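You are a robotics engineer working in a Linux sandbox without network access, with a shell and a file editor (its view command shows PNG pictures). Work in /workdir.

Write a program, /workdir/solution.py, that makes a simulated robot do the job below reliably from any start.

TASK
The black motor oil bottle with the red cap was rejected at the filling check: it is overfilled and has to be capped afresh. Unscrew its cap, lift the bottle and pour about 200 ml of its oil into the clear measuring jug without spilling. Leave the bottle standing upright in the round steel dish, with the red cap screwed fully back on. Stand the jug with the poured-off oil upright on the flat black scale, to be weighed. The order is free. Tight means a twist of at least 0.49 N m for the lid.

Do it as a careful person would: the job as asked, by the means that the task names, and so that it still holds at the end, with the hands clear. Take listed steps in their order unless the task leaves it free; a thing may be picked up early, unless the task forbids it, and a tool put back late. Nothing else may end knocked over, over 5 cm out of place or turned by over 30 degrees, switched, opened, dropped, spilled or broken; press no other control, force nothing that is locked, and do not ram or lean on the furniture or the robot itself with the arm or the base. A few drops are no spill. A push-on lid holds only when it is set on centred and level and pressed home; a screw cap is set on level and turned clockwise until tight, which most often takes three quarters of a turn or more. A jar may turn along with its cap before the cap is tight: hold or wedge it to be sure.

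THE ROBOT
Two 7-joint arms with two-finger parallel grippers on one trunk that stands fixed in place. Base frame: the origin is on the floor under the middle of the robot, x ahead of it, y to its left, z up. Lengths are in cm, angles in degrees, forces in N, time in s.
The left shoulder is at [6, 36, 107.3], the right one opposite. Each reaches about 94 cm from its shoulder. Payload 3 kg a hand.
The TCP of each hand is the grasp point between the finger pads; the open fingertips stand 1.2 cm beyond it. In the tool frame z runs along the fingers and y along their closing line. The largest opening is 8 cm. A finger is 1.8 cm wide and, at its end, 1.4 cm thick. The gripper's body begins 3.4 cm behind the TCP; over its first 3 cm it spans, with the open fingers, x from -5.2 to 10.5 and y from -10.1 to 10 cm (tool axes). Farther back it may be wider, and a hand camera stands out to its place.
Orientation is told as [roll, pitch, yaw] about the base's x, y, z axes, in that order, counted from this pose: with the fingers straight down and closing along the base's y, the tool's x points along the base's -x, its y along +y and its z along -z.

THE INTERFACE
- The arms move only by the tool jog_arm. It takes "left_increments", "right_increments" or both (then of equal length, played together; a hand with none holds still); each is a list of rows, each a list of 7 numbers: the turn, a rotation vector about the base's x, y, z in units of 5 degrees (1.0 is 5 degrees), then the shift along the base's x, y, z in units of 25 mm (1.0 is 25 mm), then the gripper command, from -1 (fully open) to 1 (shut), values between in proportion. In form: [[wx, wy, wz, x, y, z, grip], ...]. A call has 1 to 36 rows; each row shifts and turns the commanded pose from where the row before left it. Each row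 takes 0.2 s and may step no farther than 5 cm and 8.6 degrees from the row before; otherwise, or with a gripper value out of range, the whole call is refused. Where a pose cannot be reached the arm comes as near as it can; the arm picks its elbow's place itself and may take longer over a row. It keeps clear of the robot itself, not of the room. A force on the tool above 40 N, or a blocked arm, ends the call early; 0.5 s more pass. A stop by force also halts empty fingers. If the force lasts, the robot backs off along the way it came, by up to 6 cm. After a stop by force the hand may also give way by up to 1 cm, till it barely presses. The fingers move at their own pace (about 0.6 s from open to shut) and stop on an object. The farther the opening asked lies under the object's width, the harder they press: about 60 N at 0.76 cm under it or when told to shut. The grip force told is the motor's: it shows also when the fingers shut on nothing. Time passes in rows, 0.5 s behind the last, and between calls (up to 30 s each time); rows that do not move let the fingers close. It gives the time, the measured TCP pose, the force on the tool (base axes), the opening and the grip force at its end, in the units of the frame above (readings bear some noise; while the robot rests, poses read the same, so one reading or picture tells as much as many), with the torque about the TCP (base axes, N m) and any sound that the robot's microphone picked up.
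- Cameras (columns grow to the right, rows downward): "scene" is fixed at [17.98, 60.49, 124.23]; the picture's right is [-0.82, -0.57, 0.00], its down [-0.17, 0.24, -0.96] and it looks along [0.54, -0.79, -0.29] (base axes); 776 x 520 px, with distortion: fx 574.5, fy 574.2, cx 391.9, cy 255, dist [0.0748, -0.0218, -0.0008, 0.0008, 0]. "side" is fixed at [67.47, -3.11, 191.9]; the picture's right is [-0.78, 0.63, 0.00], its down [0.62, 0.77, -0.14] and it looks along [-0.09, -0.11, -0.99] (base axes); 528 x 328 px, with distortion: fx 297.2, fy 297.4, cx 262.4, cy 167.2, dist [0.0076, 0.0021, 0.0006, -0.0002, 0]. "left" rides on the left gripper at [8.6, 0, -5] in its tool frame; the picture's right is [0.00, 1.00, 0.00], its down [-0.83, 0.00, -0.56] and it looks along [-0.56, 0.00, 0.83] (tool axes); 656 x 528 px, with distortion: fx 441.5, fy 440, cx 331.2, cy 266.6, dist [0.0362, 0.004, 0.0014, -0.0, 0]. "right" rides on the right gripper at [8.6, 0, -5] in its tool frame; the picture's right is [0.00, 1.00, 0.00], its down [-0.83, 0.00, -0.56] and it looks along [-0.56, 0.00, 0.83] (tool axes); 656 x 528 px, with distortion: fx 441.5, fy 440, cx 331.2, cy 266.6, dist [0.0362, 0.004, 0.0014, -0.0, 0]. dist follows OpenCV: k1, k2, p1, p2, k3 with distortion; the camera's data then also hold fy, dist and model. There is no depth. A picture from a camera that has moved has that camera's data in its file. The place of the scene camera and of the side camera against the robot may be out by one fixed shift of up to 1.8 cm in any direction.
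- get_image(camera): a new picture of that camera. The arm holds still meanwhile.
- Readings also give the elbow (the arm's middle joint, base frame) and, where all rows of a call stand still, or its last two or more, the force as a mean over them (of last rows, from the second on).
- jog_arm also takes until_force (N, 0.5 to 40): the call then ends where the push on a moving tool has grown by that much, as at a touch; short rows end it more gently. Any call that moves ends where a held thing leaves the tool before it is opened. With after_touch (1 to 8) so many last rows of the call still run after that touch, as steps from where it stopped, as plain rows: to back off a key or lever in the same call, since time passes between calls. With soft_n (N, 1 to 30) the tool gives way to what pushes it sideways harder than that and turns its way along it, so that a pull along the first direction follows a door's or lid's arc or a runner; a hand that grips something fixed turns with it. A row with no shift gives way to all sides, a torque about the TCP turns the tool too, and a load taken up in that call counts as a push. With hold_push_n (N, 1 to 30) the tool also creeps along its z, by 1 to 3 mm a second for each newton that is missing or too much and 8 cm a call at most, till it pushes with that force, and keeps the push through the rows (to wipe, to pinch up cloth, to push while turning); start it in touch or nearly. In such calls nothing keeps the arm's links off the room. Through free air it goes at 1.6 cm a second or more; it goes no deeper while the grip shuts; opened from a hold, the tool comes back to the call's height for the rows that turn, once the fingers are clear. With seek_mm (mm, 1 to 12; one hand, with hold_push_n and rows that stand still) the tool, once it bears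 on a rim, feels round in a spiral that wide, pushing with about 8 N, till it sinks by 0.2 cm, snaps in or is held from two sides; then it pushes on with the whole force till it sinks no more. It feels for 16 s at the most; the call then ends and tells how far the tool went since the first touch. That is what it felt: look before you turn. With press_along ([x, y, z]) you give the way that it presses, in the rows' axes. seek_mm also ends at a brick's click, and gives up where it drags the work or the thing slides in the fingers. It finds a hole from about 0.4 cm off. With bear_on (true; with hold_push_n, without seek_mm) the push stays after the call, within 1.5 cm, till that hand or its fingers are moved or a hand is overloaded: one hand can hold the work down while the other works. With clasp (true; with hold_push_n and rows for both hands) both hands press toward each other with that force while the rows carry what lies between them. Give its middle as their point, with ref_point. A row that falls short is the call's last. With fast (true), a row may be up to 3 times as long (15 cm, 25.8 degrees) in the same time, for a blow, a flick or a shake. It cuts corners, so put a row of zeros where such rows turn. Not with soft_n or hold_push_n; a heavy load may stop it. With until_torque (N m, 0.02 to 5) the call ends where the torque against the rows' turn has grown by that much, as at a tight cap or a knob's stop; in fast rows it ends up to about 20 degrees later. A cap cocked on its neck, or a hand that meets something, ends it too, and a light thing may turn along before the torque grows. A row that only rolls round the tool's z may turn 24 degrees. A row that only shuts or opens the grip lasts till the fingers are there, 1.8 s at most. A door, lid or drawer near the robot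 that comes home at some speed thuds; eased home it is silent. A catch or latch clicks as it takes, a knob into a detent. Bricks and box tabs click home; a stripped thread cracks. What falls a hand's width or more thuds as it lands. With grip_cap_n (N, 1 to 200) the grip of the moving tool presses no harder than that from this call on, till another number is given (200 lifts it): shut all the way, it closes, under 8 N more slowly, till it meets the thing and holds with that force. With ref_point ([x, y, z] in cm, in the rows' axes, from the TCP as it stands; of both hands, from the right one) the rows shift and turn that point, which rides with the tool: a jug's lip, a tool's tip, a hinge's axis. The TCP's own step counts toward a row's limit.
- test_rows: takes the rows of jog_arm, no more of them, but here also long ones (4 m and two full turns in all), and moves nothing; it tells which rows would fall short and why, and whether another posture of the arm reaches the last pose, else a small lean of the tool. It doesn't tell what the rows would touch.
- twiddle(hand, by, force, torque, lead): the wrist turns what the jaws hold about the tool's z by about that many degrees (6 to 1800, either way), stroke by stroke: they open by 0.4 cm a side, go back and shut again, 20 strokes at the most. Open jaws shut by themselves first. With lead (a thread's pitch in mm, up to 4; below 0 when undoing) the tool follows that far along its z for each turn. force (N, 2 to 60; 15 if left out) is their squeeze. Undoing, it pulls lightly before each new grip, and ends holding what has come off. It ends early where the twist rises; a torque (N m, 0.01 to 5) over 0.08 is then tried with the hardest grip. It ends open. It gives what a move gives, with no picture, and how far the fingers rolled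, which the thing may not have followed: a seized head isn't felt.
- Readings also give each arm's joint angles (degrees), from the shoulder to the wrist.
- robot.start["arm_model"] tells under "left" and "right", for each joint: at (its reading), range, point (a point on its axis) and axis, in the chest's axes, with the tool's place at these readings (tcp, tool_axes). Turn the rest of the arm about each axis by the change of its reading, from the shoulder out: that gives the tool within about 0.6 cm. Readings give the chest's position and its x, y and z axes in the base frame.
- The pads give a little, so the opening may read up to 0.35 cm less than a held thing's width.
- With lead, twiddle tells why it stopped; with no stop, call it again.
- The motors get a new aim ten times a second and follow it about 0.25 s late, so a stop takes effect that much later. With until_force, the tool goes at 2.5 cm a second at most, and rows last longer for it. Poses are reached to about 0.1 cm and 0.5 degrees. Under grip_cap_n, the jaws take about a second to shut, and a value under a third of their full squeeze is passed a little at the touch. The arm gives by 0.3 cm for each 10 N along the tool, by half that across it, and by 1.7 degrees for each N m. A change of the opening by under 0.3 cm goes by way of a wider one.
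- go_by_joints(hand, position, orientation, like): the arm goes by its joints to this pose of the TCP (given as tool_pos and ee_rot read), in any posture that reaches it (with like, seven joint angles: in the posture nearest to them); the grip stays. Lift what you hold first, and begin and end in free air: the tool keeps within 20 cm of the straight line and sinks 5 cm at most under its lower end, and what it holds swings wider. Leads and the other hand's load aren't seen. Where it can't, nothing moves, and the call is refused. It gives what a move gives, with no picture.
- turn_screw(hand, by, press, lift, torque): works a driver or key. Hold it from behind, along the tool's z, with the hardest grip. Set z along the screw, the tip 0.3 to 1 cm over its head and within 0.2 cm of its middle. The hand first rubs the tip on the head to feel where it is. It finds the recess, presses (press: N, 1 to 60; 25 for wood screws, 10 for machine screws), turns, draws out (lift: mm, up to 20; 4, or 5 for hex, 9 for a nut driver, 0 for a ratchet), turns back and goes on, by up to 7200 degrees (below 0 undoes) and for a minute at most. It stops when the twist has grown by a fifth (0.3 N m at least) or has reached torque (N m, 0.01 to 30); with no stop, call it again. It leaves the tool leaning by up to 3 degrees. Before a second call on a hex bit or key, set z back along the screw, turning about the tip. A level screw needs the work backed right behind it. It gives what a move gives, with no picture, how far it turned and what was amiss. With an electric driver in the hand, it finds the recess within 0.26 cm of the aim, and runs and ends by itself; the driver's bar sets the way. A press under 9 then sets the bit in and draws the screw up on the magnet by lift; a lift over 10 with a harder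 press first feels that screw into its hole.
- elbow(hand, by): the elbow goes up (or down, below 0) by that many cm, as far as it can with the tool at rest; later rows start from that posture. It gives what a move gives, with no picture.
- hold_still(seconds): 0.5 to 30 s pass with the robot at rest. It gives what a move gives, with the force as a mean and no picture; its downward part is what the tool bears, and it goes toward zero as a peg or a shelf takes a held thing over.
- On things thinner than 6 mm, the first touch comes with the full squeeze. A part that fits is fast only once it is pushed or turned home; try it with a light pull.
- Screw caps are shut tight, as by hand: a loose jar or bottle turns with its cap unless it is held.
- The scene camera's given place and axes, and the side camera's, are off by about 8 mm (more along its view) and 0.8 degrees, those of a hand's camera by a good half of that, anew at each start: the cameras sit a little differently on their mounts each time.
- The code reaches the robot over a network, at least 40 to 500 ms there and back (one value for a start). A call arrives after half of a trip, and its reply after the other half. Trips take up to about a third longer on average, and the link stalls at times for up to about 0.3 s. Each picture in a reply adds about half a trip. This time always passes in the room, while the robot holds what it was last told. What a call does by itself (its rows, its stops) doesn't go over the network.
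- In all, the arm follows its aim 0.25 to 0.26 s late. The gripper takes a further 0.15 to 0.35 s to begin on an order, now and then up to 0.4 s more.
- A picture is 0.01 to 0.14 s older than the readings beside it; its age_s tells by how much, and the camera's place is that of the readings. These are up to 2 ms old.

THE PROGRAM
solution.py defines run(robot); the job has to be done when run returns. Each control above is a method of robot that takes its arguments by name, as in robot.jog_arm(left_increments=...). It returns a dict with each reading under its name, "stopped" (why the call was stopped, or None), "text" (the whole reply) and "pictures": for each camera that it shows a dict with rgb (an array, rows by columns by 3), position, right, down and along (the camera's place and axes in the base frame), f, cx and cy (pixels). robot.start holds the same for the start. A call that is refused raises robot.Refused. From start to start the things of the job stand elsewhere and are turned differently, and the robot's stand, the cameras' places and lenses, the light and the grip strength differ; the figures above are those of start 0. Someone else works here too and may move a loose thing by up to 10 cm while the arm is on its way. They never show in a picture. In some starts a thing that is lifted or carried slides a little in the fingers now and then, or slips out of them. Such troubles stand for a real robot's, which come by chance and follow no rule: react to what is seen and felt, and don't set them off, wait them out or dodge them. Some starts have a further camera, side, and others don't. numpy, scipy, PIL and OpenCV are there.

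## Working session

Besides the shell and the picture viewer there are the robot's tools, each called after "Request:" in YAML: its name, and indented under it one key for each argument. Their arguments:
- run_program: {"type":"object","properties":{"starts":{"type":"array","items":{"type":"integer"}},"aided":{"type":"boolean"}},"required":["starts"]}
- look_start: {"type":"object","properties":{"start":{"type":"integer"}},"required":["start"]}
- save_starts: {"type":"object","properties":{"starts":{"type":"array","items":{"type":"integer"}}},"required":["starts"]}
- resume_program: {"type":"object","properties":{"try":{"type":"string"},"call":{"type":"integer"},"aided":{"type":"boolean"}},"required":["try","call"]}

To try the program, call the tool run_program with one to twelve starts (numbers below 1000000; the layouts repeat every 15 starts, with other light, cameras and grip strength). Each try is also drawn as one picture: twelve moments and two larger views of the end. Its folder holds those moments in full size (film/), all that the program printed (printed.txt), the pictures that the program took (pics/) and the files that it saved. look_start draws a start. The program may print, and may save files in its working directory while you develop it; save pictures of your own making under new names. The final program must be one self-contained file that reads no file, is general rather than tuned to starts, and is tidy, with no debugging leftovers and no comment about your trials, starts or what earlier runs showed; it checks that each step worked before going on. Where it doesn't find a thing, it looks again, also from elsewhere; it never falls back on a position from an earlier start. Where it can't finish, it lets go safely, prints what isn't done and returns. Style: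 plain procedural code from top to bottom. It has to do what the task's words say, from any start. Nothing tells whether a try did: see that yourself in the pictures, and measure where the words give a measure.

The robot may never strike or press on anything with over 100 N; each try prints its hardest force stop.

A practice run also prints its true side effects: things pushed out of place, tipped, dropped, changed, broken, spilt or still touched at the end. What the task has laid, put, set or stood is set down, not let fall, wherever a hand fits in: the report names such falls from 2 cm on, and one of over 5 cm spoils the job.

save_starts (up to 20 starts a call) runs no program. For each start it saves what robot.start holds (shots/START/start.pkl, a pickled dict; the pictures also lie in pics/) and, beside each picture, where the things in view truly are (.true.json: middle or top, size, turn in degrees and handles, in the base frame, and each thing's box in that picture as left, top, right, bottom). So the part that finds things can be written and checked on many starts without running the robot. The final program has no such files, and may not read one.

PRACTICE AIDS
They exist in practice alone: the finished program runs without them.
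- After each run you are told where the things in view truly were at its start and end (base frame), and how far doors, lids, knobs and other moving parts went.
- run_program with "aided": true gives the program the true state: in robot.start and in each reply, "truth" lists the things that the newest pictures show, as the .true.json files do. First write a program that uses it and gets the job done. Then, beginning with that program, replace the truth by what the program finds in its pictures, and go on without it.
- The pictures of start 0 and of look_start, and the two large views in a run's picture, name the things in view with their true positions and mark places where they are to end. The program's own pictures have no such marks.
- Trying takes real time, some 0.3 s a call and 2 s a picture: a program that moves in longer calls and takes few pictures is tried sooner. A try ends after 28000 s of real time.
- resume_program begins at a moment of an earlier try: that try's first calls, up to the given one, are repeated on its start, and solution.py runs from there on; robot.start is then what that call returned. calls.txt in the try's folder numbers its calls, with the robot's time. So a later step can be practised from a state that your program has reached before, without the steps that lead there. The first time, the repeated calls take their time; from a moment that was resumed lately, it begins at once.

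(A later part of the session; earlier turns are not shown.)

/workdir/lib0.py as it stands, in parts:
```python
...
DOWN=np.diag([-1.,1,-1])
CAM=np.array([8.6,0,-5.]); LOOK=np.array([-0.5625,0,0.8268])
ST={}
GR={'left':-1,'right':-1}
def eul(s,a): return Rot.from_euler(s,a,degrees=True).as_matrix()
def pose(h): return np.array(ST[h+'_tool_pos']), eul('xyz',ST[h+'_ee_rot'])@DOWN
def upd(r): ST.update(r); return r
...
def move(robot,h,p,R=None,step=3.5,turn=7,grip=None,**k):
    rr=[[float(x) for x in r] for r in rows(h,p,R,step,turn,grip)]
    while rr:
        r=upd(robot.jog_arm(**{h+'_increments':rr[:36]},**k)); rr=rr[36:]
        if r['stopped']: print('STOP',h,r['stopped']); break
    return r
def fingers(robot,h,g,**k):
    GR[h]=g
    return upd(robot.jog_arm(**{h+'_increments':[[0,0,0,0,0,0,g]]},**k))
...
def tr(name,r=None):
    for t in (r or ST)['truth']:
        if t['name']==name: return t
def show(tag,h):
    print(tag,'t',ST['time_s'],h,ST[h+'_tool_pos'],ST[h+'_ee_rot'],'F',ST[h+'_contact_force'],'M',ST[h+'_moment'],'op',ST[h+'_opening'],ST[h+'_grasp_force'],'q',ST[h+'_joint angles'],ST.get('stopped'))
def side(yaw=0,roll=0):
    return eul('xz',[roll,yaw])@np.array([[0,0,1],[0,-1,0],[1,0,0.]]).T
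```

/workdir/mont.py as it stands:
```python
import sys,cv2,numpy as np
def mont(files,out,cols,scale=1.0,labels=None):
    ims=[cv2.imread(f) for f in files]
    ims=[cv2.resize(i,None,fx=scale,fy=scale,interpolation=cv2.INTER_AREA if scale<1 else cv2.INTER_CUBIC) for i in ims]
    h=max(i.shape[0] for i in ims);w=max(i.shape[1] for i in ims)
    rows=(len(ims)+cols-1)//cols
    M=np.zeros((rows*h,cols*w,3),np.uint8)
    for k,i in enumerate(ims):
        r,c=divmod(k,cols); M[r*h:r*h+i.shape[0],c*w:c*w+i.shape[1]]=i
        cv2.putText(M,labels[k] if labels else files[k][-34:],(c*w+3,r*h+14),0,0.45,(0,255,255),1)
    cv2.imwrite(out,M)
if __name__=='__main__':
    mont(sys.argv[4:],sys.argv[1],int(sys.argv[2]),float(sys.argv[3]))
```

View /workdir/v/a.png

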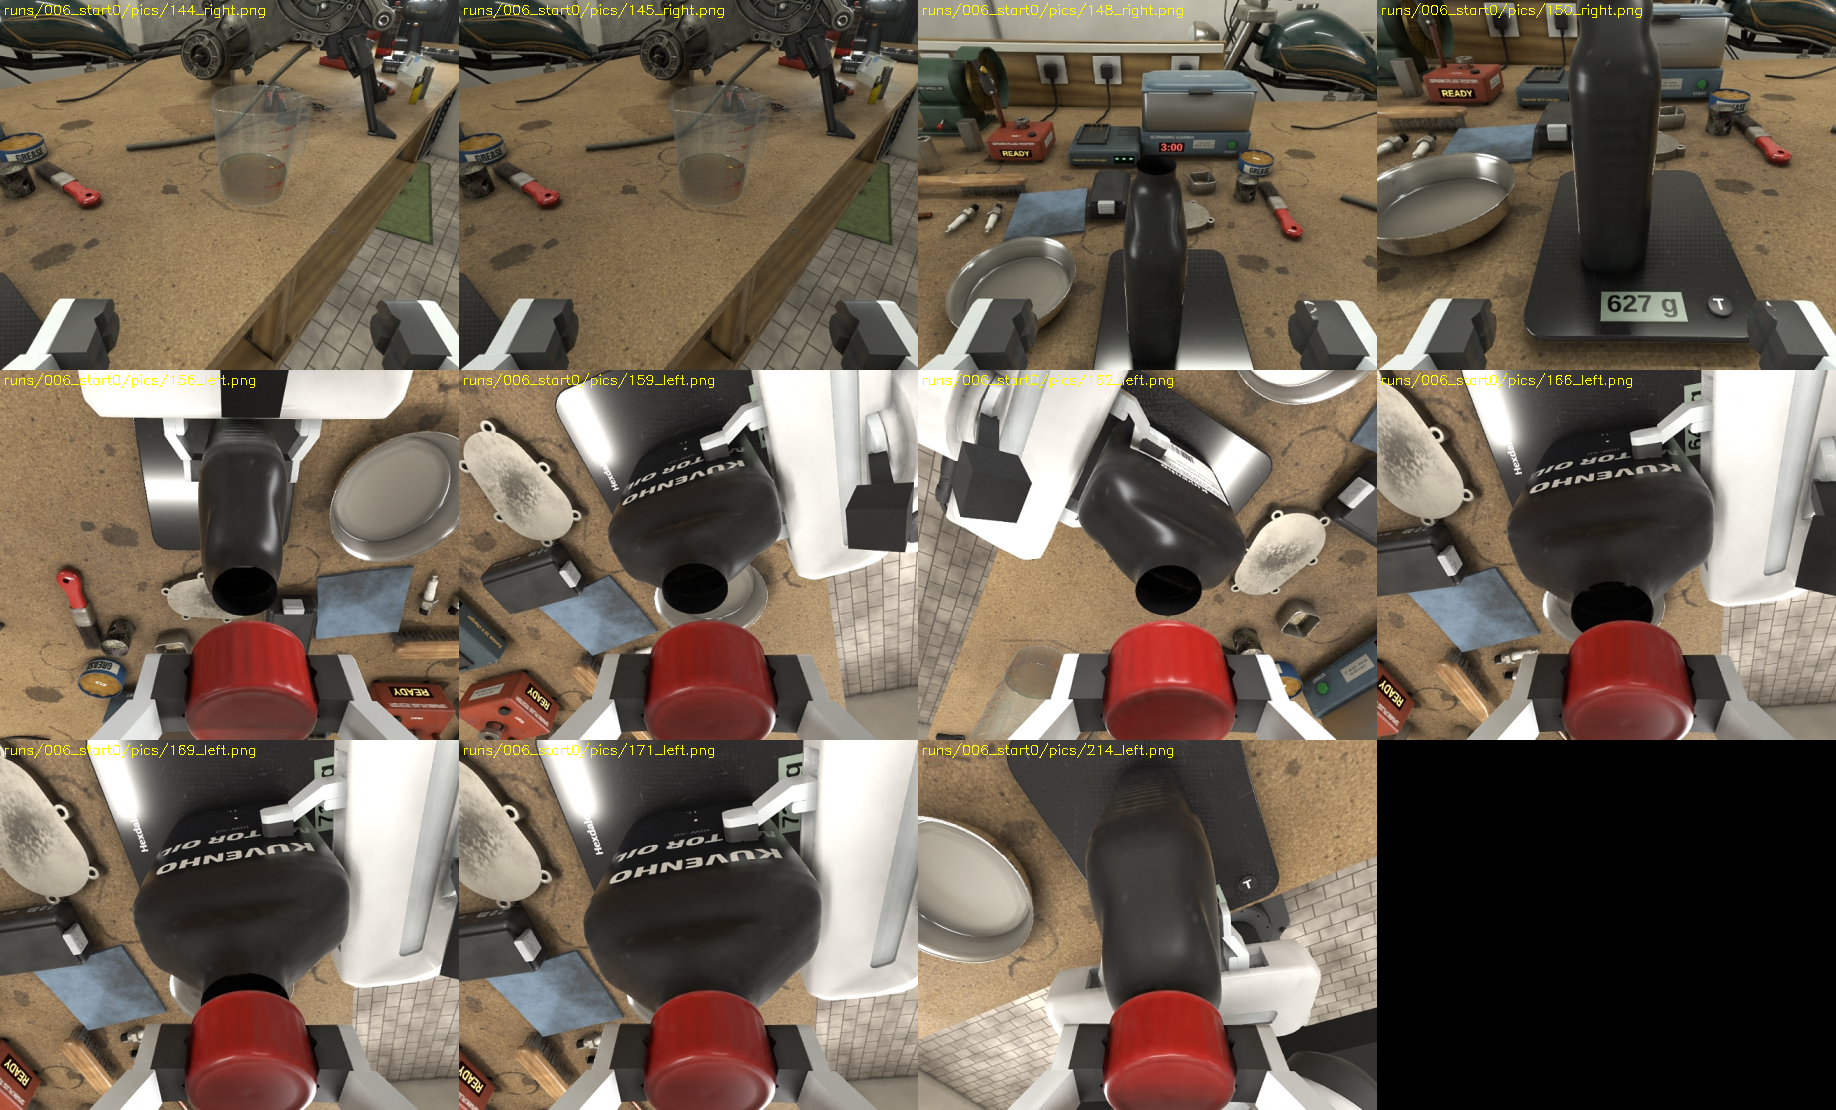

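```bash
cd /workdir
ls -l --time-style=full-iso runs/006_start0 runs/006_start0/film | cut -c30-; ls -l --time-style=full-iso runs/006_start0/pics | cut -c30- | sed -n '2p;40p;80p;$p'; cat runs/006_start0/pics/214_left.json
```

```text
3756 1970-01-01 00:00:00.000000000 +0000 calls.txt
4096 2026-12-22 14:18:53.485824400 +0000 film
0766 1970-01-01 00:00:00.000000000 +0000 film.png
4096 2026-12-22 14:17:36.641213340 +0000 pics
2304 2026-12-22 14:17:36.653821159 +0000 printed.txt
3699 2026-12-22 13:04:37.898340561 +0000 solution.py
4551 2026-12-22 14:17:36.661821159 +0000 views.pkl



23 1970-01-01 00:00:00.000000000 +0000 00_0s.png
82 1970-01-01 00:00:00.000000000 +0000 01_20s.png
90 1970-01-01 00:00:00.000000000 +0000 02_68s.png
83 1970-01-01 00:00:00.000000000 +0000 03_97s.png
52 1970-01-01 00:00:00.000000000 +0000 04_133s.png
85 1970-01-01 00:00:00.000000000 +0000 05_172s.png
68 1970-01-01 00:00:00.000000000 +0000 06_216s.png
37 1970-01-01 00:00:00.000000000 +0000 07_258s.png
30 1970-01-01 00:00:00.000000000 +0000 08_307s.png
44 1970-01-01 00:00:00.000000000 +0000 09_355s.png
81 1970-01-01 00:00:00.000000000 +0000 10_420s.png
11 1970-01-01 00:00:00.000000000 +0000 11_450s.png
72 1970-01-01 00:00:00.000000000 +0000 144_right.json
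23 1970-01-01 00:00:00.000000000 +0000 215_scene.png
{"position": [77.04, -3.47, 108.65], "right": [-0.4572, -0.8894, 0.0006], "down": [-0.7345, 0.3779, 0.5636], "along": [-0.5015, 0.2572, -0.8261], "f": 441.5, "cx": 331.2, "cy": 266.6, "fy": 440.0, "dist": [0.0362, 0.004, 0.0014, -0.0, 0], "model": "radial", "age_s": 0.087}
```

```bash
cd /workdir; cat > vis0.py <<'E'
import numpy as np, cv2, pickle
from scipy.spatial.transform import Rotation as Rot
from scipy.optimize import least_squares
def axes(p): return np.array([p['right'],p['down'],p['along']],float)
def project(p,P):
    c=(np.asarray(P)-p['position'])@axes(p).T
    z=np.maximum(c[...,2],1e-3); x=c[...,0]/z; y=c[...,1]/z
    k1,k2,p1,p2,k3=p['dist']; r=np.minimum(x*x+y*y,2); k=1+k1*r+k2*r*r+k3*r**3
    return np.stack([p['f']*(x*k+2*p1*x*y+p2*(r+2*x*x))+p['cx'],p['fy']*(y*k+p1*(r+2*y*y)+2*p2*x*y)+p['cy']],-1)
def rays(p,uv):
    K=np.array([[p['f'],0,p['cx']],[0,p['fy'],p['cy']],[0,0,1]])
    n=cv2.undistortPoints(np.asarray(uv,float).reshape(-1,1,2),K,np.asarray(p['dist'],float)).reshape(-1,2)
    d=np.c_[n,np.ones(len(n))]@axes(p)
    return d/np.linalg.norm(d,axis=1,keepdims=True)
def remount(p,m):
    A=axes(p); B=Rot.from_rotvec(m[:3]).as_matrix()@A
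    return dict(p,position=p['position']+m[3:]@A,right=B[0],down=B[1],along=B[2])
def calibrate(pics,verbose=False):
    sift=cv2.SIFT_create(2500,contrastThreshold=0.015)
    F=[]
    for p in pics:
        g=cv2.cvtColor(p['rgb'],cv2.COLOR_RGB2GRAY); m=np.full(g.shape,255,np.uint8); m[int(g.shape[0]*.76):]=0
        k,d=sift.detectAndCompute(g,m); F.append((np.array([q.pt for q in k])-0.25,d))
    pairs=[]
    for i in range(len(pics)):
        for j in range(i):
            mm=[a for a,b in cv2.BFMatcher().knnMatch(F[i][1],F[j][1],k=2) if a.distance<0.75*b.distance]
            if not mm: continue
            a=F[i][0][[m.queryIdx for m in mm]]; b=F[j][0][[m.trainIdx for m in mm]]
            pairs.append((i,j,rays(pics[i],a)@axes(pics[i]).T,rays(pics[j],b)@axes(pics[j]).T))
    def meet(m):
        Q=[remount(p,m) for p in pics]; E=[];X=[]
        for i,j,a,b in pairs:
            a=a@axes(Q[i]); b=b@axes(Q[j]); d=Q[j]['position']-Q[i]['position']
            n=np.cross(a,b); nn=(n*n).sum(1)+1e-9
            s=(np.cross(d,b)*n).sum(1)/nn; t=(np.cross(d,a)*n).sum(1)/nn
            E.append((n@d)/np.sqrt(nn)/np.hypot(s,t).clip(10)*pics[0]['f']); X.append((Q[i]['position']+s[:,None]*a+Q[j]['position']+t[:,None]*b)/2)
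        return np.concatenate(E),np.concatenate(X)
    m=np.zeros(6); sig=np.array([.01]*3+[.5]*3)
    for sc in (5,1.5,0.5):
        e,X=meet(m); ok=(abs(e)<6*sc)&(X[:,2]>60)
        s=least_squares(lambda m:np.r_[meet(m)[0][ok],0.3*m/sig],m,loss='soft_l1',f_scale=sc*.5,x_scale=sig); m=s.x
    e,X=meet(m); z=X[abs(e)<1,2]; h,ed=np.histogram(z,np.arange(60,110,.5)); z0=ed[h.argmax()]+.25; zz=z[abs(z-z0)<.8]
    if verbose: print('n',len(e),ok.sum(),'rms',np.median(abs(e[ok])).round(2),'rot',np.degrees(m[:3]).round(2),'t',m[3:].round(2),'z',np.median(zz).round(2),zz.std().round(2),len(zz),'sd',(0.4*np.sqrt(np.diag(np.linalg.inv(s.jac.T@s.jac)))*np.r_[[57.3]*3,1,1,1]).round(3))
    return m,np.median(zz)
def circle(c,r,n=90):
    a=np.linspace(0,2*np.pi,n,endpoint=False); return np.asarray(c)+r*np.c_[np.cos(a),np.sin(a),0*a]
def draw(p,curves,box=None,s=2,col=(0,255,0)):
    im=cv2.resize(p['rgb'][...,::-1],None,fx=s,fy=s,interpolation=cv2.INTER_CUBIC); U=[]
    for c in curves:
        u=(project(p,c)+.5)*s-.5; U.append(u)
        for q in u:
            if abs(q).max()<5000: cv2.circle(im,tuple(np.round(q*16).astype(int)),14,col,-1,cv2.LINE_AA,4)
    if box:
        c=np.concatenate(U); c=((c.min(0)+c.max(0))/2); im=cv2.getRectSubPix(im,(box,box),tuple(map(float,c)))
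    return im
def grid(ims,cols,out):
    ims=list(ims)
    while len(ims)%cols: ims.append(ims[0]*0)
    cv2.imwrite(out,np.vstack([np.hstack(ims[i:i+cols]) for i in range(0,len(ims),cols)]))
E
cat > t1.py <<'E'
from vis0 import *
V=pickle.load(open('runs/002_start0/views.pkl','rb'))
M={}
for h in('right','left'):
    P=[v[2] for v in V if v[1]==h and not v[0].startswith('side')]
    M[h],_=calibrate(P,True); calibrate(P[:4],True); calibrate([P[0],P[2],P[3],P[4]],True); calibrate(P[2:5],True)
pickle.dump(M,open('v/M0.pkl','wb'))
ims=[]
for v in V:
    p=remount(v[2],M[v[1]])
    if v[0] in('jug1','jug3','jug4'): ims.append(draw(p,[circle([70.4,-39.4,94.5],6,40),circle([70.4,-39.4,80],4.4,30)],620))
    if v[0] in('dish0','dish2'): ims.append(draw(p,[circle([73.5,19.6,84.2],7.4,40),circle([73.5,19.6,80.2],6.2,30)],620,3))
    if v[0] in('cap1',): ims.append(draw(p,[circle([72,0,104.4],2,20),circle([72,0,102.2],2,20)],620,4))
grid(ims,3,'v/a.png')
E
time python3 t1.py
```

```text
n 3736 3187 rms 0.18 rot [-0.19 -0.1   0.32] t [-0.49 -0.23  0.17] z 80.15 0.13 3156 sd [0.012 0.013 0.023 0.01  0.009 0.02 ]
n 1337 993 rms 0.13 rot [-0.41 -0.13  0.3 ] t [-0.5  -0.    0.04] z 80.15 0.12 980 sd [0.027 0.025 0.041 0.02  0.026 0.036]
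n 1262 1088 rms 0.14 rot [-0.33 -0.05  0.34] t [-0.46 -0.03  0.14] z 80.35 0.14 1067 sd [0.035 0.022 0.056 0.017 0.035 0.034]
n 788 728 rms 0.08 rot [-0.67 -0.35  0.81] t [-0.63  0.5   0.75] z 80.99 0.08 726 sd [0.064 0.035 0.097 0.023 0.079 0.086]
n 8330 7252 rms 0.23 rot [-0.13 -0.19  0.15] t [-0.63  0.03 -0.69] z 80.1 0.27 5051 sd [0.011 0.009 0.007 0.008 0.01  0.009]
n 1994 1701 rms 0.15 rot [ 0.35 -0.2   0.79] t [-0.64 -0.31 -0.87] z 80.03 0.12 1602 sd [0.029 0.034 0.061 0.026 0.024 0.076]
n 1517 1389 rms 0.18 rot [-0.07 -0.25  1.38] t [-0.68 -0.47  0.03] z 79.05 0.12 1332 sd [0.02  0.02  0.133 0.015 0.032 0.044]
n 770 729 rms 0.16 rot [ 0.15 -0.54  2.19] t [-0.89 -1.24  0.64] z 77.7 0.16 710 sd [0.074 0.059 0.209 0.043 0.156 0.142]
real	0m6.046s
user	0m9.706s
sys	0m0.324s
```

View /workdir/v/a.png

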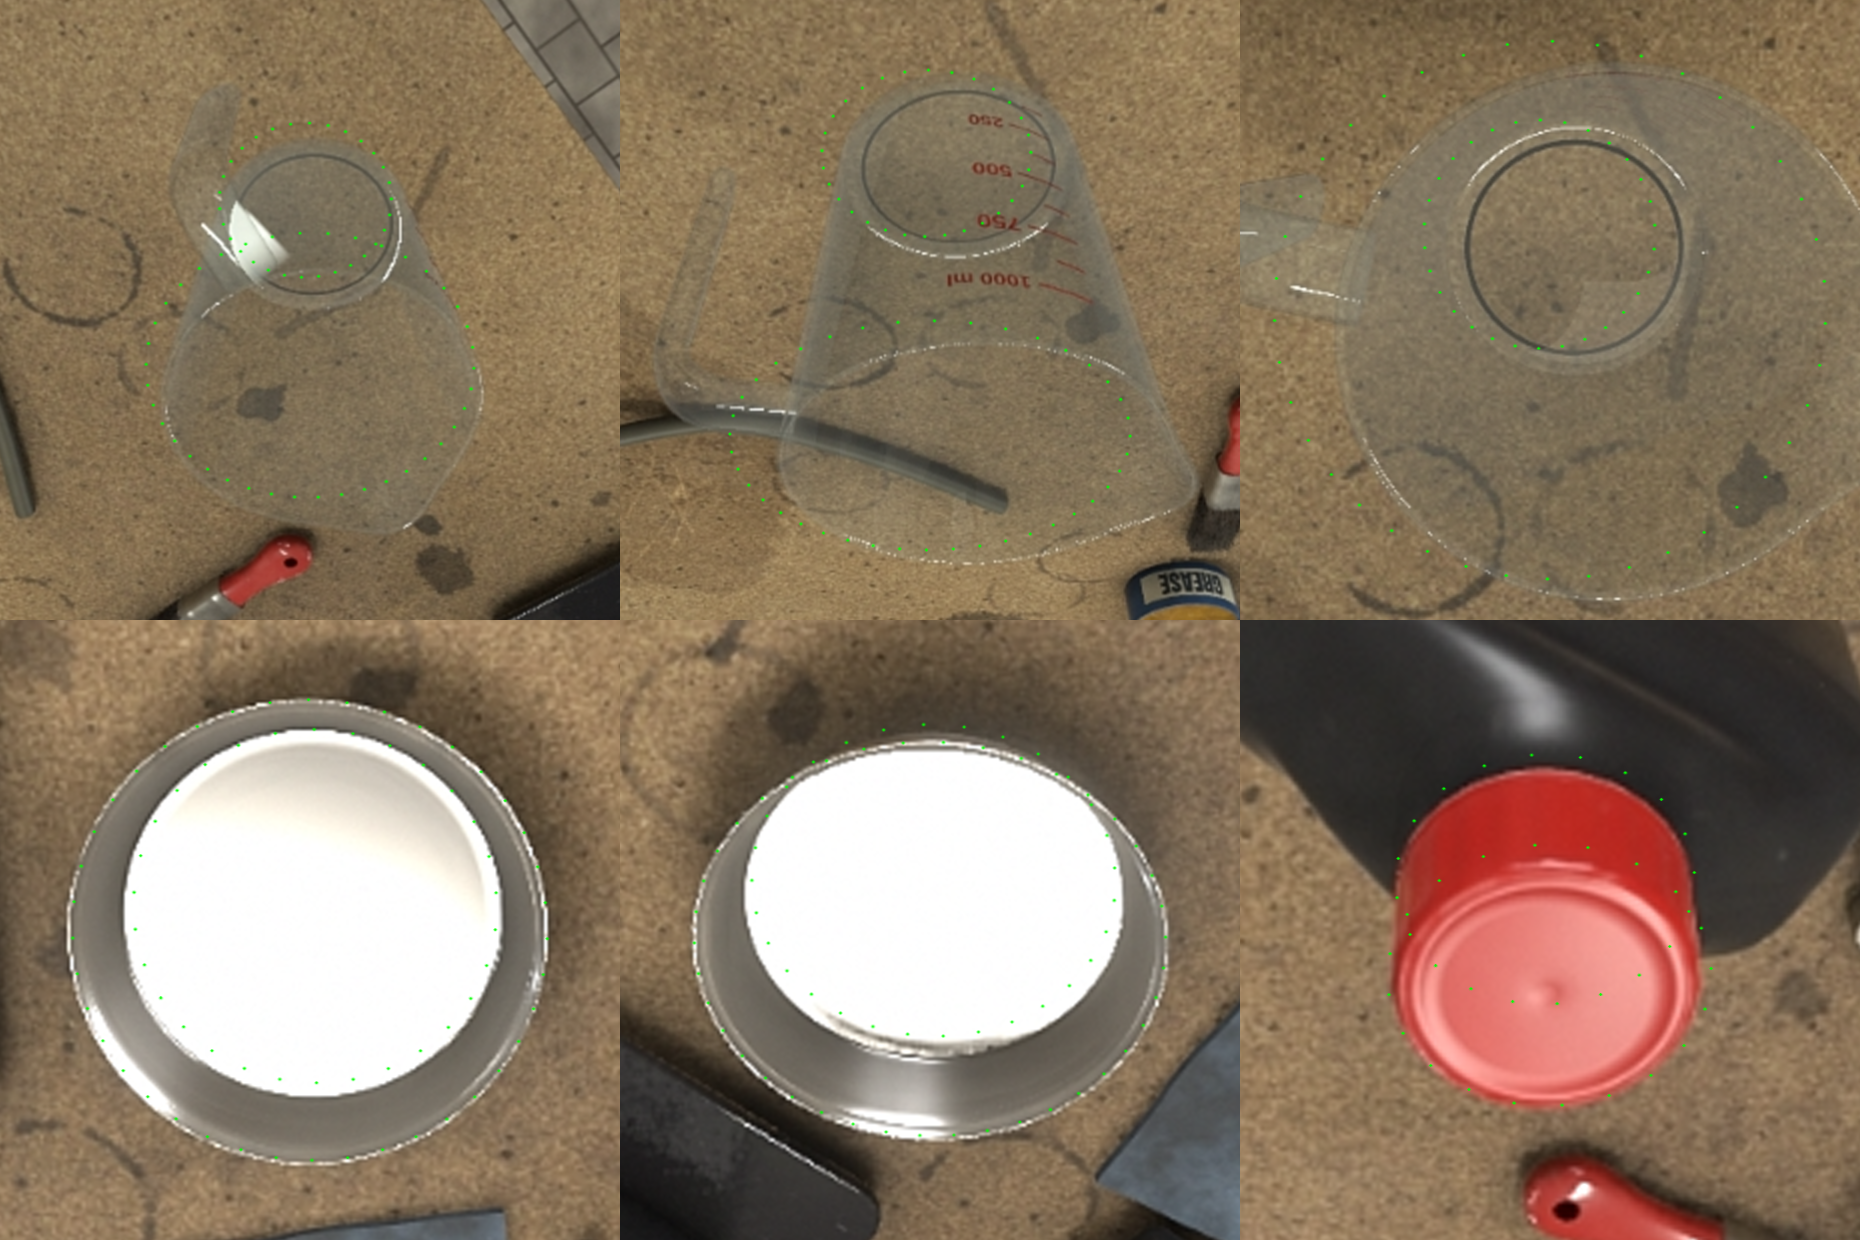

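```bash
cd /workdir; cat >> vis0.py <<'E'
def ortho(p,img,c,z,half,res,yaw=0):
    t=np.arange(-half,half+1e-6,res); X,Y=np.meshgrid(t,t); ca,sa=np.cos(np.radians(yaw)),np.sin(np.radians(yaw))
    u=project(p,np.stack([c[0]+ca*X-sa*Y,c[1]+sa*X+ca*Y,z+0*X],-1)).astype(np.float32)
    return cv2.remap(img,u[...,0],u[...,1],cv2.INTER_LINEAR)
def ticks(im,half,res,step=1):
    n=im.shape[0]
    for k in np.arange(-int(half),int(half)+1,step):
        for j in np.arange(-int(half),int(half)+1,step):
            cv2.circle(im,(int(round((k+half)/res)),int(round((j+half)/res))),2 if k%5==0 and j%5==0 else 0,(0,255,0) if k*j else (0,0,255),-1)
    return im
def chroma(rgb,s=1.0):
    f=cv2.GaussianBlur(rgb.astype(np.float32),(0,0),s)
    return (f[...,0]-f[...,2])/(f[...,0]+f[...,2]+12)
E
cat > t2.py <<'E'
from vis0 import *
V=pickle.load(open('runs/002_start0/views.pkl','rb')); M=pickle.load(open('v/M0.pkl','rb'))
ims=[];im2=[]
for v in V:
    p=remount(v[2],M[v[1]])
    if v[0] in('jug0','jug4'):
        ims.append(ticks(ortho(p,p['rgb'][...,::-1].copy(),[70.4,-39.4],94.5,10.5,0.035,-102),10.5,.035))
    if v[0]=='jug4':
        ims.append(ticks(ortho(p,p['rgb'][...,::-1].copy(),[70.4,-39.4],80.1,10.5,0.035,-102),10.5,.035))
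    if v[0] in('jug0','jug2','jug4'):
        c=chroma(p['rgb'],1.2); im2.append(cv2.resize(cv2.cvtColor((c*600).clip(0,255).astype(np.uint8),cv2.COLOR_GRAY2BGR),(601,484)))
cv2.imwrite('v/a.png',np.vstack([np.hstack(ims),np.hstack(im2)]))
E
python3 t2.py
```

```text
(no output)
```

View /workdir/v/a.png

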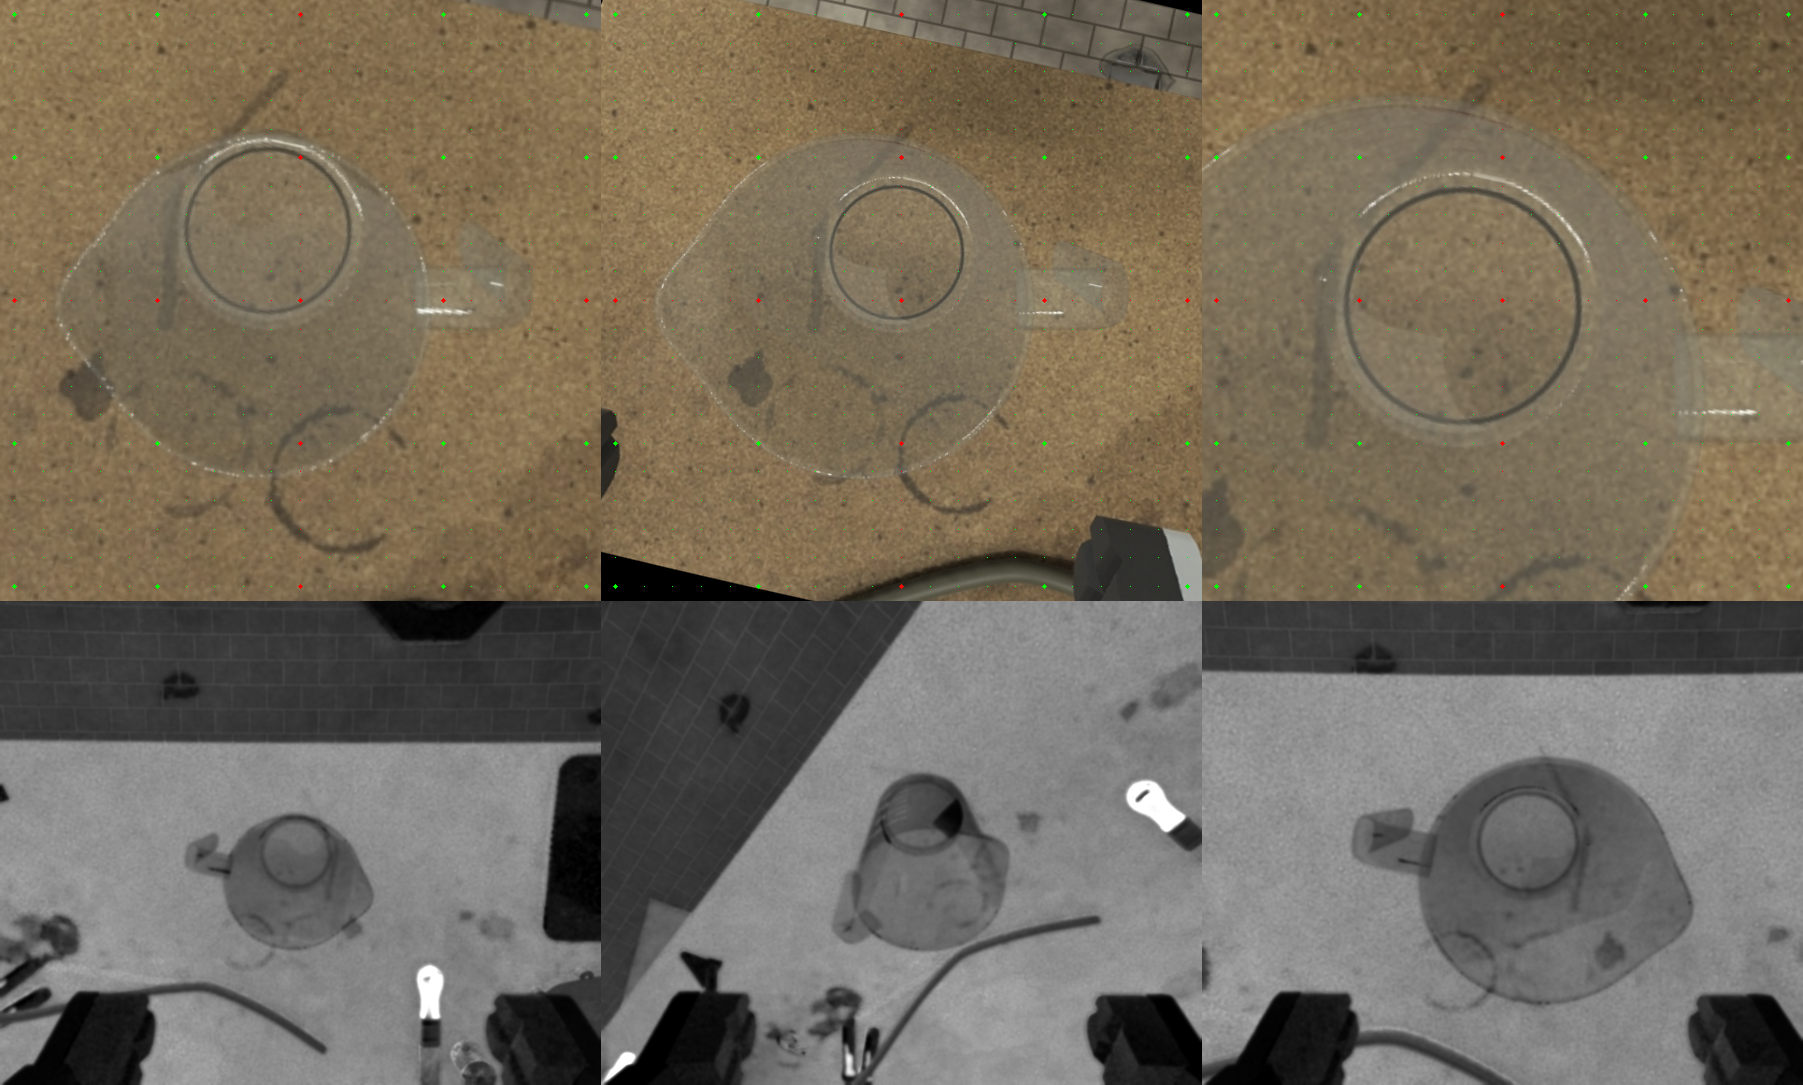

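```bash
cd /workdir
cat > e6.py <<'E'
import time
V=[]; T0=time.time()
def clock(tag): print('CLOCK',tag,round(time.time()-T0),ST['time_s'])
def look(robot,c,tag=''):
    r=upd(robot.get_image(camera=c)); V.append((tag,c,r['pictures'][c],pose(c) if c in GR else None,r.get('truth')))
    for t in r['truth']:
        if t['name'] in(('lid','motor oil bottle') if c=='left' else ('measuring jug',)): print('   T',{k:v for k,v in t.items() if k not in('box','size','handles')})
    return r
def weigh(robot,h,s):
    r=upd(robot.hold_still(seconds=s)); return np.array(r[h+'_mean force'])
def txt(r):
    print('   >>',[l for l in r['text'].split('\n') if not l.startswith(('left_','right_','chest','time','right joints','left joints'))])
def sh(tag,h): print(tag,ST[h+'_tool_pos'],ST[h+'_ee_rot'],ST[h+'_contact_force'],ST[h+'_moment'],ST[h+'_opening'],ST[h+'_grasp_force'])
def run(robot):
    upd(robot.start); GR['left']=1; GR['right']=-1; clock('start')
    for s,n in ((0.5,8),(1,6),(2,4)):
        W=[]
        for k in range(n):
            r=upd(robot.hold_still(seconds=s)); W+=r['right_mean force']+r['left_mean force']
        print('noise',s,np.std(W)); clock('noise')
    b=np.array([69.5,2.0]); g=np.array([b[0]-2.9,b[1],91.8])
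    move(robot,'right',[52,2,93],side()); move(robot,'right',g-[5,0,0],side()); move(robot,'right',g,side(),step=1); fingers(robot,'right',1); clock('grip')
    R=eul('z',80)@DOWN
    move(robot,'left',[b[0],b[1],109],R); move(robot,'left',[b[0],b[1],106],R,step=1)
    r=move(robot,'left',[b[0],b[1],103],R,step=0.2,until_force=4); sh('touch','left')
    r=upd(robot.jog_arm(left_increments=[[0,0,0,0,0,0,1]]*5,hold_push_n=8,seek_mm=5)); sh('seek','left'); txt(r); clock('seek')
    r=upd(robot.jog_arm(left_increments=[[0,0,-1.7,0,0,0,1]]*36,hold_push_n=5,until_torque=0.2)); sh('turn','left'); sh('   ','right'); txt(r); clock('turn')
    for k in range(25):
        r=upd(robot.jog_arm(left_increments=[[0,0,-0.2,0,0,0,1]])); sh('t%d'%k,'left'); print('      ',ST['right_moment'],ST['right_ee_rot'],ST['right_opening'],r['stopped'])
        if abs(ST['left_moment'][2])>0.8: break
    look(robot,'left'); clock('tight')
    fingers(robot,'left',-0.4); look(robot,'left')
    p,R=pose('left'); move(robot,'left',p+[0,0,3],R,turn=8); move(robot,'left',p+[0,0,3],eul('z',-90)@DOWN,turn=8.5)
    fingers(robot,'right',-1); move(robot,'right',[50,-5,100],side()); look(robot,'left','capped')
    c=np.array(tr('lid')['centre']); R=eul('z',-90)@DOWN
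    move(robot,'left',c+[0,0,2],R); move(robot,'left',c-[0,0,.2],R,step=.7); fingers(robot,'left',1); sh('capgrip','left')
    move(robot,'left',c+[0,0,4.5],R,step=1); print(weigh(robot,'left',1)); look(robot,'left','carry')
    move(robot,'left',[73.5,19.6,c[2]+4.5],R,step=1.5);move(robot,'left',[73.5,19.6,c[2]+4.5],R,step=1.5); look(robot,'left','overdish'); clock('overdish')
    move(robot,'left',[73.5,19.6,c[2]+1],R,step=1)
    r=move(robot,'left',[73.5,19.6,c[2]-3],R,step=0.2,until_force=5); sh('down','left'); look(robot,'left'); 
    fingers(robot,'left',-0.4); p,R=pose('left'); move(robot,'left',p+[0,0,6],R); move(robot,'left',[58,30,118],DOWN); look(robot,'left','indish'); clock('indish')
    ax=np.array([70.68,-39.68,0])
    r=upd(robot.go_by_joints(hand='right',position=[55,-30,120],orientation=[0,0,0],like=[3,-10,5,110,2,80,7])); clock('joints')
    R=eul('z',170)@eul('y',22)@DOWN
    move(robot,'right',[60,-35,118],eul('z',85)@DOWN,turn=8.5)
    move(robot,'right',ax+[0,0,122]-R@CAM,R,turn=8.5); weigh(robot,'right',.5); show('over','right'); look(robot,'right','jugover')
    def pinch(ax,al,z):
        u=np.array([np.cos(np.radians(al)),np.sin(np.radians(al)),0])
        return ax+5.75*u+[0,0,z], eul('z',al-90)@eul('x',-4.9)@DOWN
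    p,R=pinch(ax,164,93); print(R[:,2])
    move(robot,'right',p-6*R[:,2],R,grip=0.1,turn=8.5); move(robot,'right',p-6*R[:,2],R); look(robot,'right','prepinch')
    r=move(robot,'right',p,R,step=.5,until_force=4); sh('at rim','right')
    fingers(robot,'right',1); sh('pinched','right'); look(robot,'right','pinched'); clock('pinch')
    move(robot,'right',p+[0,0,4],R,step=1); print(weigh(robot,'right',1)); sh('lifted','right'); look(robot,'right','lifted')
    p,R=pinch(np.array([71.8,0,0]),210,97)
    move(robot,'right',p,R,step=1.5,turn=3); look(robot,'right','overscale')
    r=move(robot,'right',p-[0,0,3.5],R,step=.2,until_force=2.5); sh('down','right'); look(robot,'right')
    fingers(robot,'right',0.1); p,R=pose('right'); move(robot,'right',p-6*R[:,2],R); move(robot,'right',[52,-5,116],DOWN,turn=8.5); look(robot,'right','end'); clock('end')
    pickle.dump(V,open('views.pkl','wb'))
E
cat lib0.py e6.py > solution.py
```

```text
(no output)
```

Request:
resume_program:
  try: "runs/005_start0"
  call: 118
  aided: true

```text
start 0: the program ran to its end; ended at 504 s after 89 calls; force stops 0; side effects: none; picture: runs/007_start0/film.png
truly, at the start (base frame, cm): motor oil bottle middle [72.0, 0.0, 92.9], turned 0.0 degrees; measuring jug middle [70.4, -39.4, 87.2], turned -102.0 degrees; parts dish top [73.5, 19.6, 81.4], turned 114.0 degrees; parts scale pan top [71.8, 0.0, 81.8], turned -90.0 degrees; lid middle [72.0, 0.0, 103.3], turned 0.0 degrees; steel parts dish middle [73.5, 19.6, 82.1], turned 114.0 degrees; parts scale middle [70.0, 0.0, 80.9], turned -90.0 degrees; parts scale tare button middle [61.4, -5.5, 81.9], slid to -0.0 (shut 0.0, open 0.2)
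truly, at the end (base frame, cm): motor oil bottle middle [73.4, 19.4, 92.5], turned 0.0 degrees; measuring jug middle [72.6, -1.2, 89.0], turned -59.0 degrees; parts dish top [73.5, 19.6, 81.4], turned 114.0 degrees; parts scale pan top [71.8, 0.0, 81.8], turned -90.0 degrees; lid middle [73.4, 19.4, 103.0], turned -2.0 degrees; parts scale tare button middle [61.4, -5.5, 81.9], slid to -0.0 (shut 0.0, open 0.2); parts scale middle [70.0, 0.0, 80.9], turned -90.0 degrees; steel parts dish middle [73.5, 19.6, 82.1], turned 114.0 degrees
truly, parts that move: parts scale tare button slides from 0 (shut) to 2 (open) mm: -0 at the start, -0 to -0 on the way, -0 at the end; battery pack latch turns from 0 (shut) to 14 (open) degrees: -0 at the start, -0 to -0 on the way, -0 at the end; crankshaft turns from 0 (shut) to 360 (open) degrees: 0 at the start, 0 to 0 on the way, 0 at the end; centre stand turns from 85 (shut) to 0 (open) degrees: -0 at the start, -0 to -0 on the way, -0 at the end
 'lid', 'centre': [73.5, 19.4, 108.0], 'yaw': -2.0, 'tilt': 0, 'foot_top_z': [106.9, 109.1]}
CLOCK overdish 177 457.4
STOP left stopped in row 11 (left hand): the force on the tool changed by as much as was asked; the commanded pose now lies on the row's line, as far along as the tool got
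down [73.41, 19.59, 102.96] [-0.4, -0.1, -89.7] [-1.0, 0.3, -4.9] [0.0, 0.01, -0.03] 3.9 59.7
   T {'name': 'motor oil bottle', 'centre': [73.4, 19.4, 92.6], 'yaw': 0.0, 'tilt': 0, 'foot_top_z': [81.4, 103.7]}
   T {'name': 'lid', 'centre': [73.4, 19.5, 103.0], 'yaw': -2.0, 'tilt': 0, 'foot_top_z': [101.9, 104.1]}
   T {'name': 'motor oil bottle', 'centre': [73.4, 19.4, 92.5], 'yaw': 0.0, 'tilt': 0, 'foot_top_z': [81.4, 103.7]}
   T {'name': 'lid', 'centre': [73.4, 19.4, 103.0], 'yaw': -2.0, 'tilt': 0, 'foot_top_z': [101.9, 104.1]}
CLOCK indish 191 467.0
CLOCK joints 193 470.9
over t 477.5 right [64.63, -38.4, 114.11] [0.2, 22.1, 169.7] F [-0.6, 0.0, -0.3] M [-0.03, 0.01, -0.01] op 7.97 0.0 q [7.8, -6.4, -9.3, 122.5, -6.7, 42.1, -167.1] None
   T {'name': 'measuring jug', 'centre': [70.3, -41.0, 87.2], 'yaw': -106.0, 'tilt': 0, 'foot_top_z': [80.0, 94.5]}
[ 0.08210802 -0.02354409 -0.9963453 ]
   T {'name': 'measuring jug', 'centre': [70.3, -41.0, 87.2], 'yaw': -106.0, 'tilt': 0, 'foot_top_z': [80.0, 94.5]}
at rim [65.36, -37.98, 93.07] [-5.1, 0.2, 73.9] [0.5, -0.3, 0.9] [0.0, -0.04, 0.01] 3.57 0.2
pinched [65.34, -37.98, 93.05] [-4.8, 0.2, 73.9] [-0.2, -0.6, -0.2] [0.05, 0.17, 0.02] 0.46 60.0
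   T {'name': 'measuring jug', 'centre': [70.5, -41.0, 87.3], 'yaw': -105.0, 'tilt': 1, 'foot_top_z': [80.0, 94.6]}
CLOCK pinch 208 485.8
[ 0.03 -0.13 -3.73]
lifted [65.01, -38.12, 96.84] [-5.0, 0.1, 73.9] [0.1, 0.1, -3.2] [0.06, 0.21, -0.03] 0.46 59.7
   T {'name': 'measuring jug', 'centre': [70.2, -41.1, 91.1], 'yaw': -105.0, 'tilt': 1, 'foot_top_z': [83.8, 98.4]}
   T {'name': 'measuring jug', 'centre': [72.7, -1.3, 91.7], 'yaw': -59.0, 'tilt': 1, 'foot_top_z': [84.3, 99.1]}
STOP right stopped in row 14 (right hand): the force on the tool changed by as much as was asked; the commanded pose now lies on the row's line, as far along as the tool got
down [66.84, -2.96, 94.85] [-5.2, 0.0, 120.1] [0.4, 0.5, -2.8] [-0.13, 0.15, 0.01] 0.46 60.1
   T {'name': 'measuring jug', 'centre': [72.6, -1.3, 89.1], 'yaw': -59.0, 'tilt': 1, 'foot_top_z': [81.8, 96.5]}
   T {'name': 'measuring jug', 'centre': [72.6, -1.2, 89.0], 'yaw': -59.0, 'tilt': 0, 'foot_top_z': [81.8, 96.3]}
CLOCK end 238 503.8
```

```bash
cd /workdir; grep -v "^   T" runs/007_start0/printed.txt | head -44 | cut -c1-200; L=($(ls runs/007_start0/pics/*.png)); python3 mont.py v/a.png 4 0.65 ${L[@]: -12:4} ${L[@]: -7:4} ${L[@]: -2} 
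```

```text
CLOCK start 1 372.3
noise 0.5 0.16994893023755367
CLOCK noise 13 380.9
noise 1 0.12533258224755248
CLOCK noise 23 390.3
noise 2 0.11347723707128814
CLOCK noise 35 400.6
CLOCK grip 45 407.6
STOP left stopped in row 5 (left hand): the force on the tool changed by as much as was asked; the commanded pose now lies on the row's line, as far along as the tool got
touch [69.7, 2.01, 105.45] [-0.3, 0.1, 80.0] [0.4, 0.6, 0.0] [0.03, -0.03, 0.01] 3.78 55.5
seek [69.86, 2.01, 103.94] [0.0, -0.2, 80.1] [0.0, 0.7, 1.0] [0.01, 0.0, 0.01] 3.78 55.8
   >> ['the left tool went since the first touch: [0.18, 0.01, -1.53]', 'stopped in row 5 (left hand): it sank and bears again, or is held from two sides; the commanded pose is now the measured one']
CLOCK seek 78 418.8
turn [69.87, 1.96, 103.65] [-0.1, -0.2, -169.6] [-1.0, 1.3, 0.4] [-0.04, 0.01, -0.26] 3.78 56.0
    [66.31, 1.96, 91.78] [-130.5, 89.6, 49.9] [-0.5, 0.1, 0.2] [0.07, -0.04, 0.31] 5.58 60.0
   >> ['stopped in row 31 (left hand): the torque grew by the amount asked; the commanded pose is now the measured one']
CLOCK turn 104 425.5
t0 [69.9, 1.97, 103.65] [0.0, -0.2, -170.0] [-1.4, -0.5, -0.1] [-0.01, -0.02, -0.1] 3.78 56.3
       [0.03, 0.01, 0.1] [-130.5, 89.7, 49.6] 5.58 None
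t1 [69.92, 1.91, 103.65] [-0.1, -0.2, -170.5] [-1.3, 0.4, 0.0] [-0.04, -0.01, 0.13] 3.78 56.0
       [-0.04, -0.03, -0.09] [-127.2, 89.6, 52.5] 5.58 None
t2 [69.93, 1.91, 103.66] [0.0, -0.2, -171.5] [-2.3, -0.5, -0.5] [-0.03, 0.03, 0.39] 3.78 56.0
       [-0.06, 0.02, -0.29] [-129.1, 89.7, 50.2] 5.58 None
t3 [69.89, 1.95, 103.66] [0.1, -0.2, -172.3] [-0.3, -2.0, 1.6] [-0.03, -0.04, 0.4] 3.78 56.1
       [-0.08, 0.02, -0.3] [-155.8, 89.7, 23.6] 5.58 None
t4 [69.88, 1.93, 103.65] [0.1, -0.1, -173.4] [-1.3, -1.9, 3.2] [0.05, 0.0, 0.43] 3.78 56.0
       [-0.06, 0.04, -0.38] [-147.7, 89.7, 31.6] 5.58 None
t5 [69.88, 1.92, 103.65] [0.1, -0.2, -174.2] [-0.2, -1.3, 0.9] [-0.01, -0.02, 0.46] 3.78 56.1
       [-0.04, 0.01, -0.37] [-145.6, 89.7, 33.7] 5.58 None
t6 [69.88, 1.91, 103.65] [0.0, -0.2, -175.4] [-0.4, -1.3, 2.9] [-0.02, 0.02, 0.52] 3.78 56.4
       [-0.03, 0.0, -0.37] [-141.4, 89.7, 37.8] 5.58 None
t7 [69.88, 1.91, 103.65] [0.1, -0.1, -176.0] [-1.0, -1.4, 2.5] [0.03, -0.04, 0.55] 3.78 55.6
       [-0.04, -0.05, -0.41] [-141.5, 89.7, 37.7] 5.58 None
t8 [69.88, 1.91, 103.65] [0.0, -0.1, -177.0] [-0.4, -1.3, 2.6] [-0.02, 0.05, 0.55] 3.78 56.2
       [-0.02, -0.01, -0.45] [-142.2, 89.7, 36.9] 5.58 None
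t9 [69.88, 1.92, 103.64] [0.0, -0.2, -178.0] [-0.8, -1.1, 0.0] [0.02, -0.02, 0.64] 3.78 56.0
       [-0.06, 0.0, -0.47] [-142.6, 89.7, 36.4] 5.58 None
t10 [69.91, 1.93, 103.64] [0.1, -0.2, -179.0] [-2.3, -1.2, 0.5] [-0.05, 0.04, 0.62] 3.78 56.6
       [-0.07, 0.04, -0.5] [-138.7, 89.8, 40.3] 5.58 None
t11 [69.93, 1.94, 103.65] [0.1, -0.3, -179.9] [-1.9, -1.3, 0.0] [-0.01, -0.01, 0.67] 3.78 56.3
       [-0.05, 0.09, -0.54] [-132.8, 89.8, 46.2] 5.58 None
t12 [69.91, 1.92, 103.64] [0.0, -0.2, 179.3] [-1.7, -1.4, -0.6] [0.04, -0.1, 0.71] 3.78 56.2
       [-0.08, 0.02, -0.58] [-138.7, 89.7, 40.3] 5.58 None
t13 [69.93, 1.92, 103.64] [0.0, -0.3, 178.4] [-2.7, -1.9, 0.3] [-0.01, 0.0, 0.73] 3.78 56.0
```

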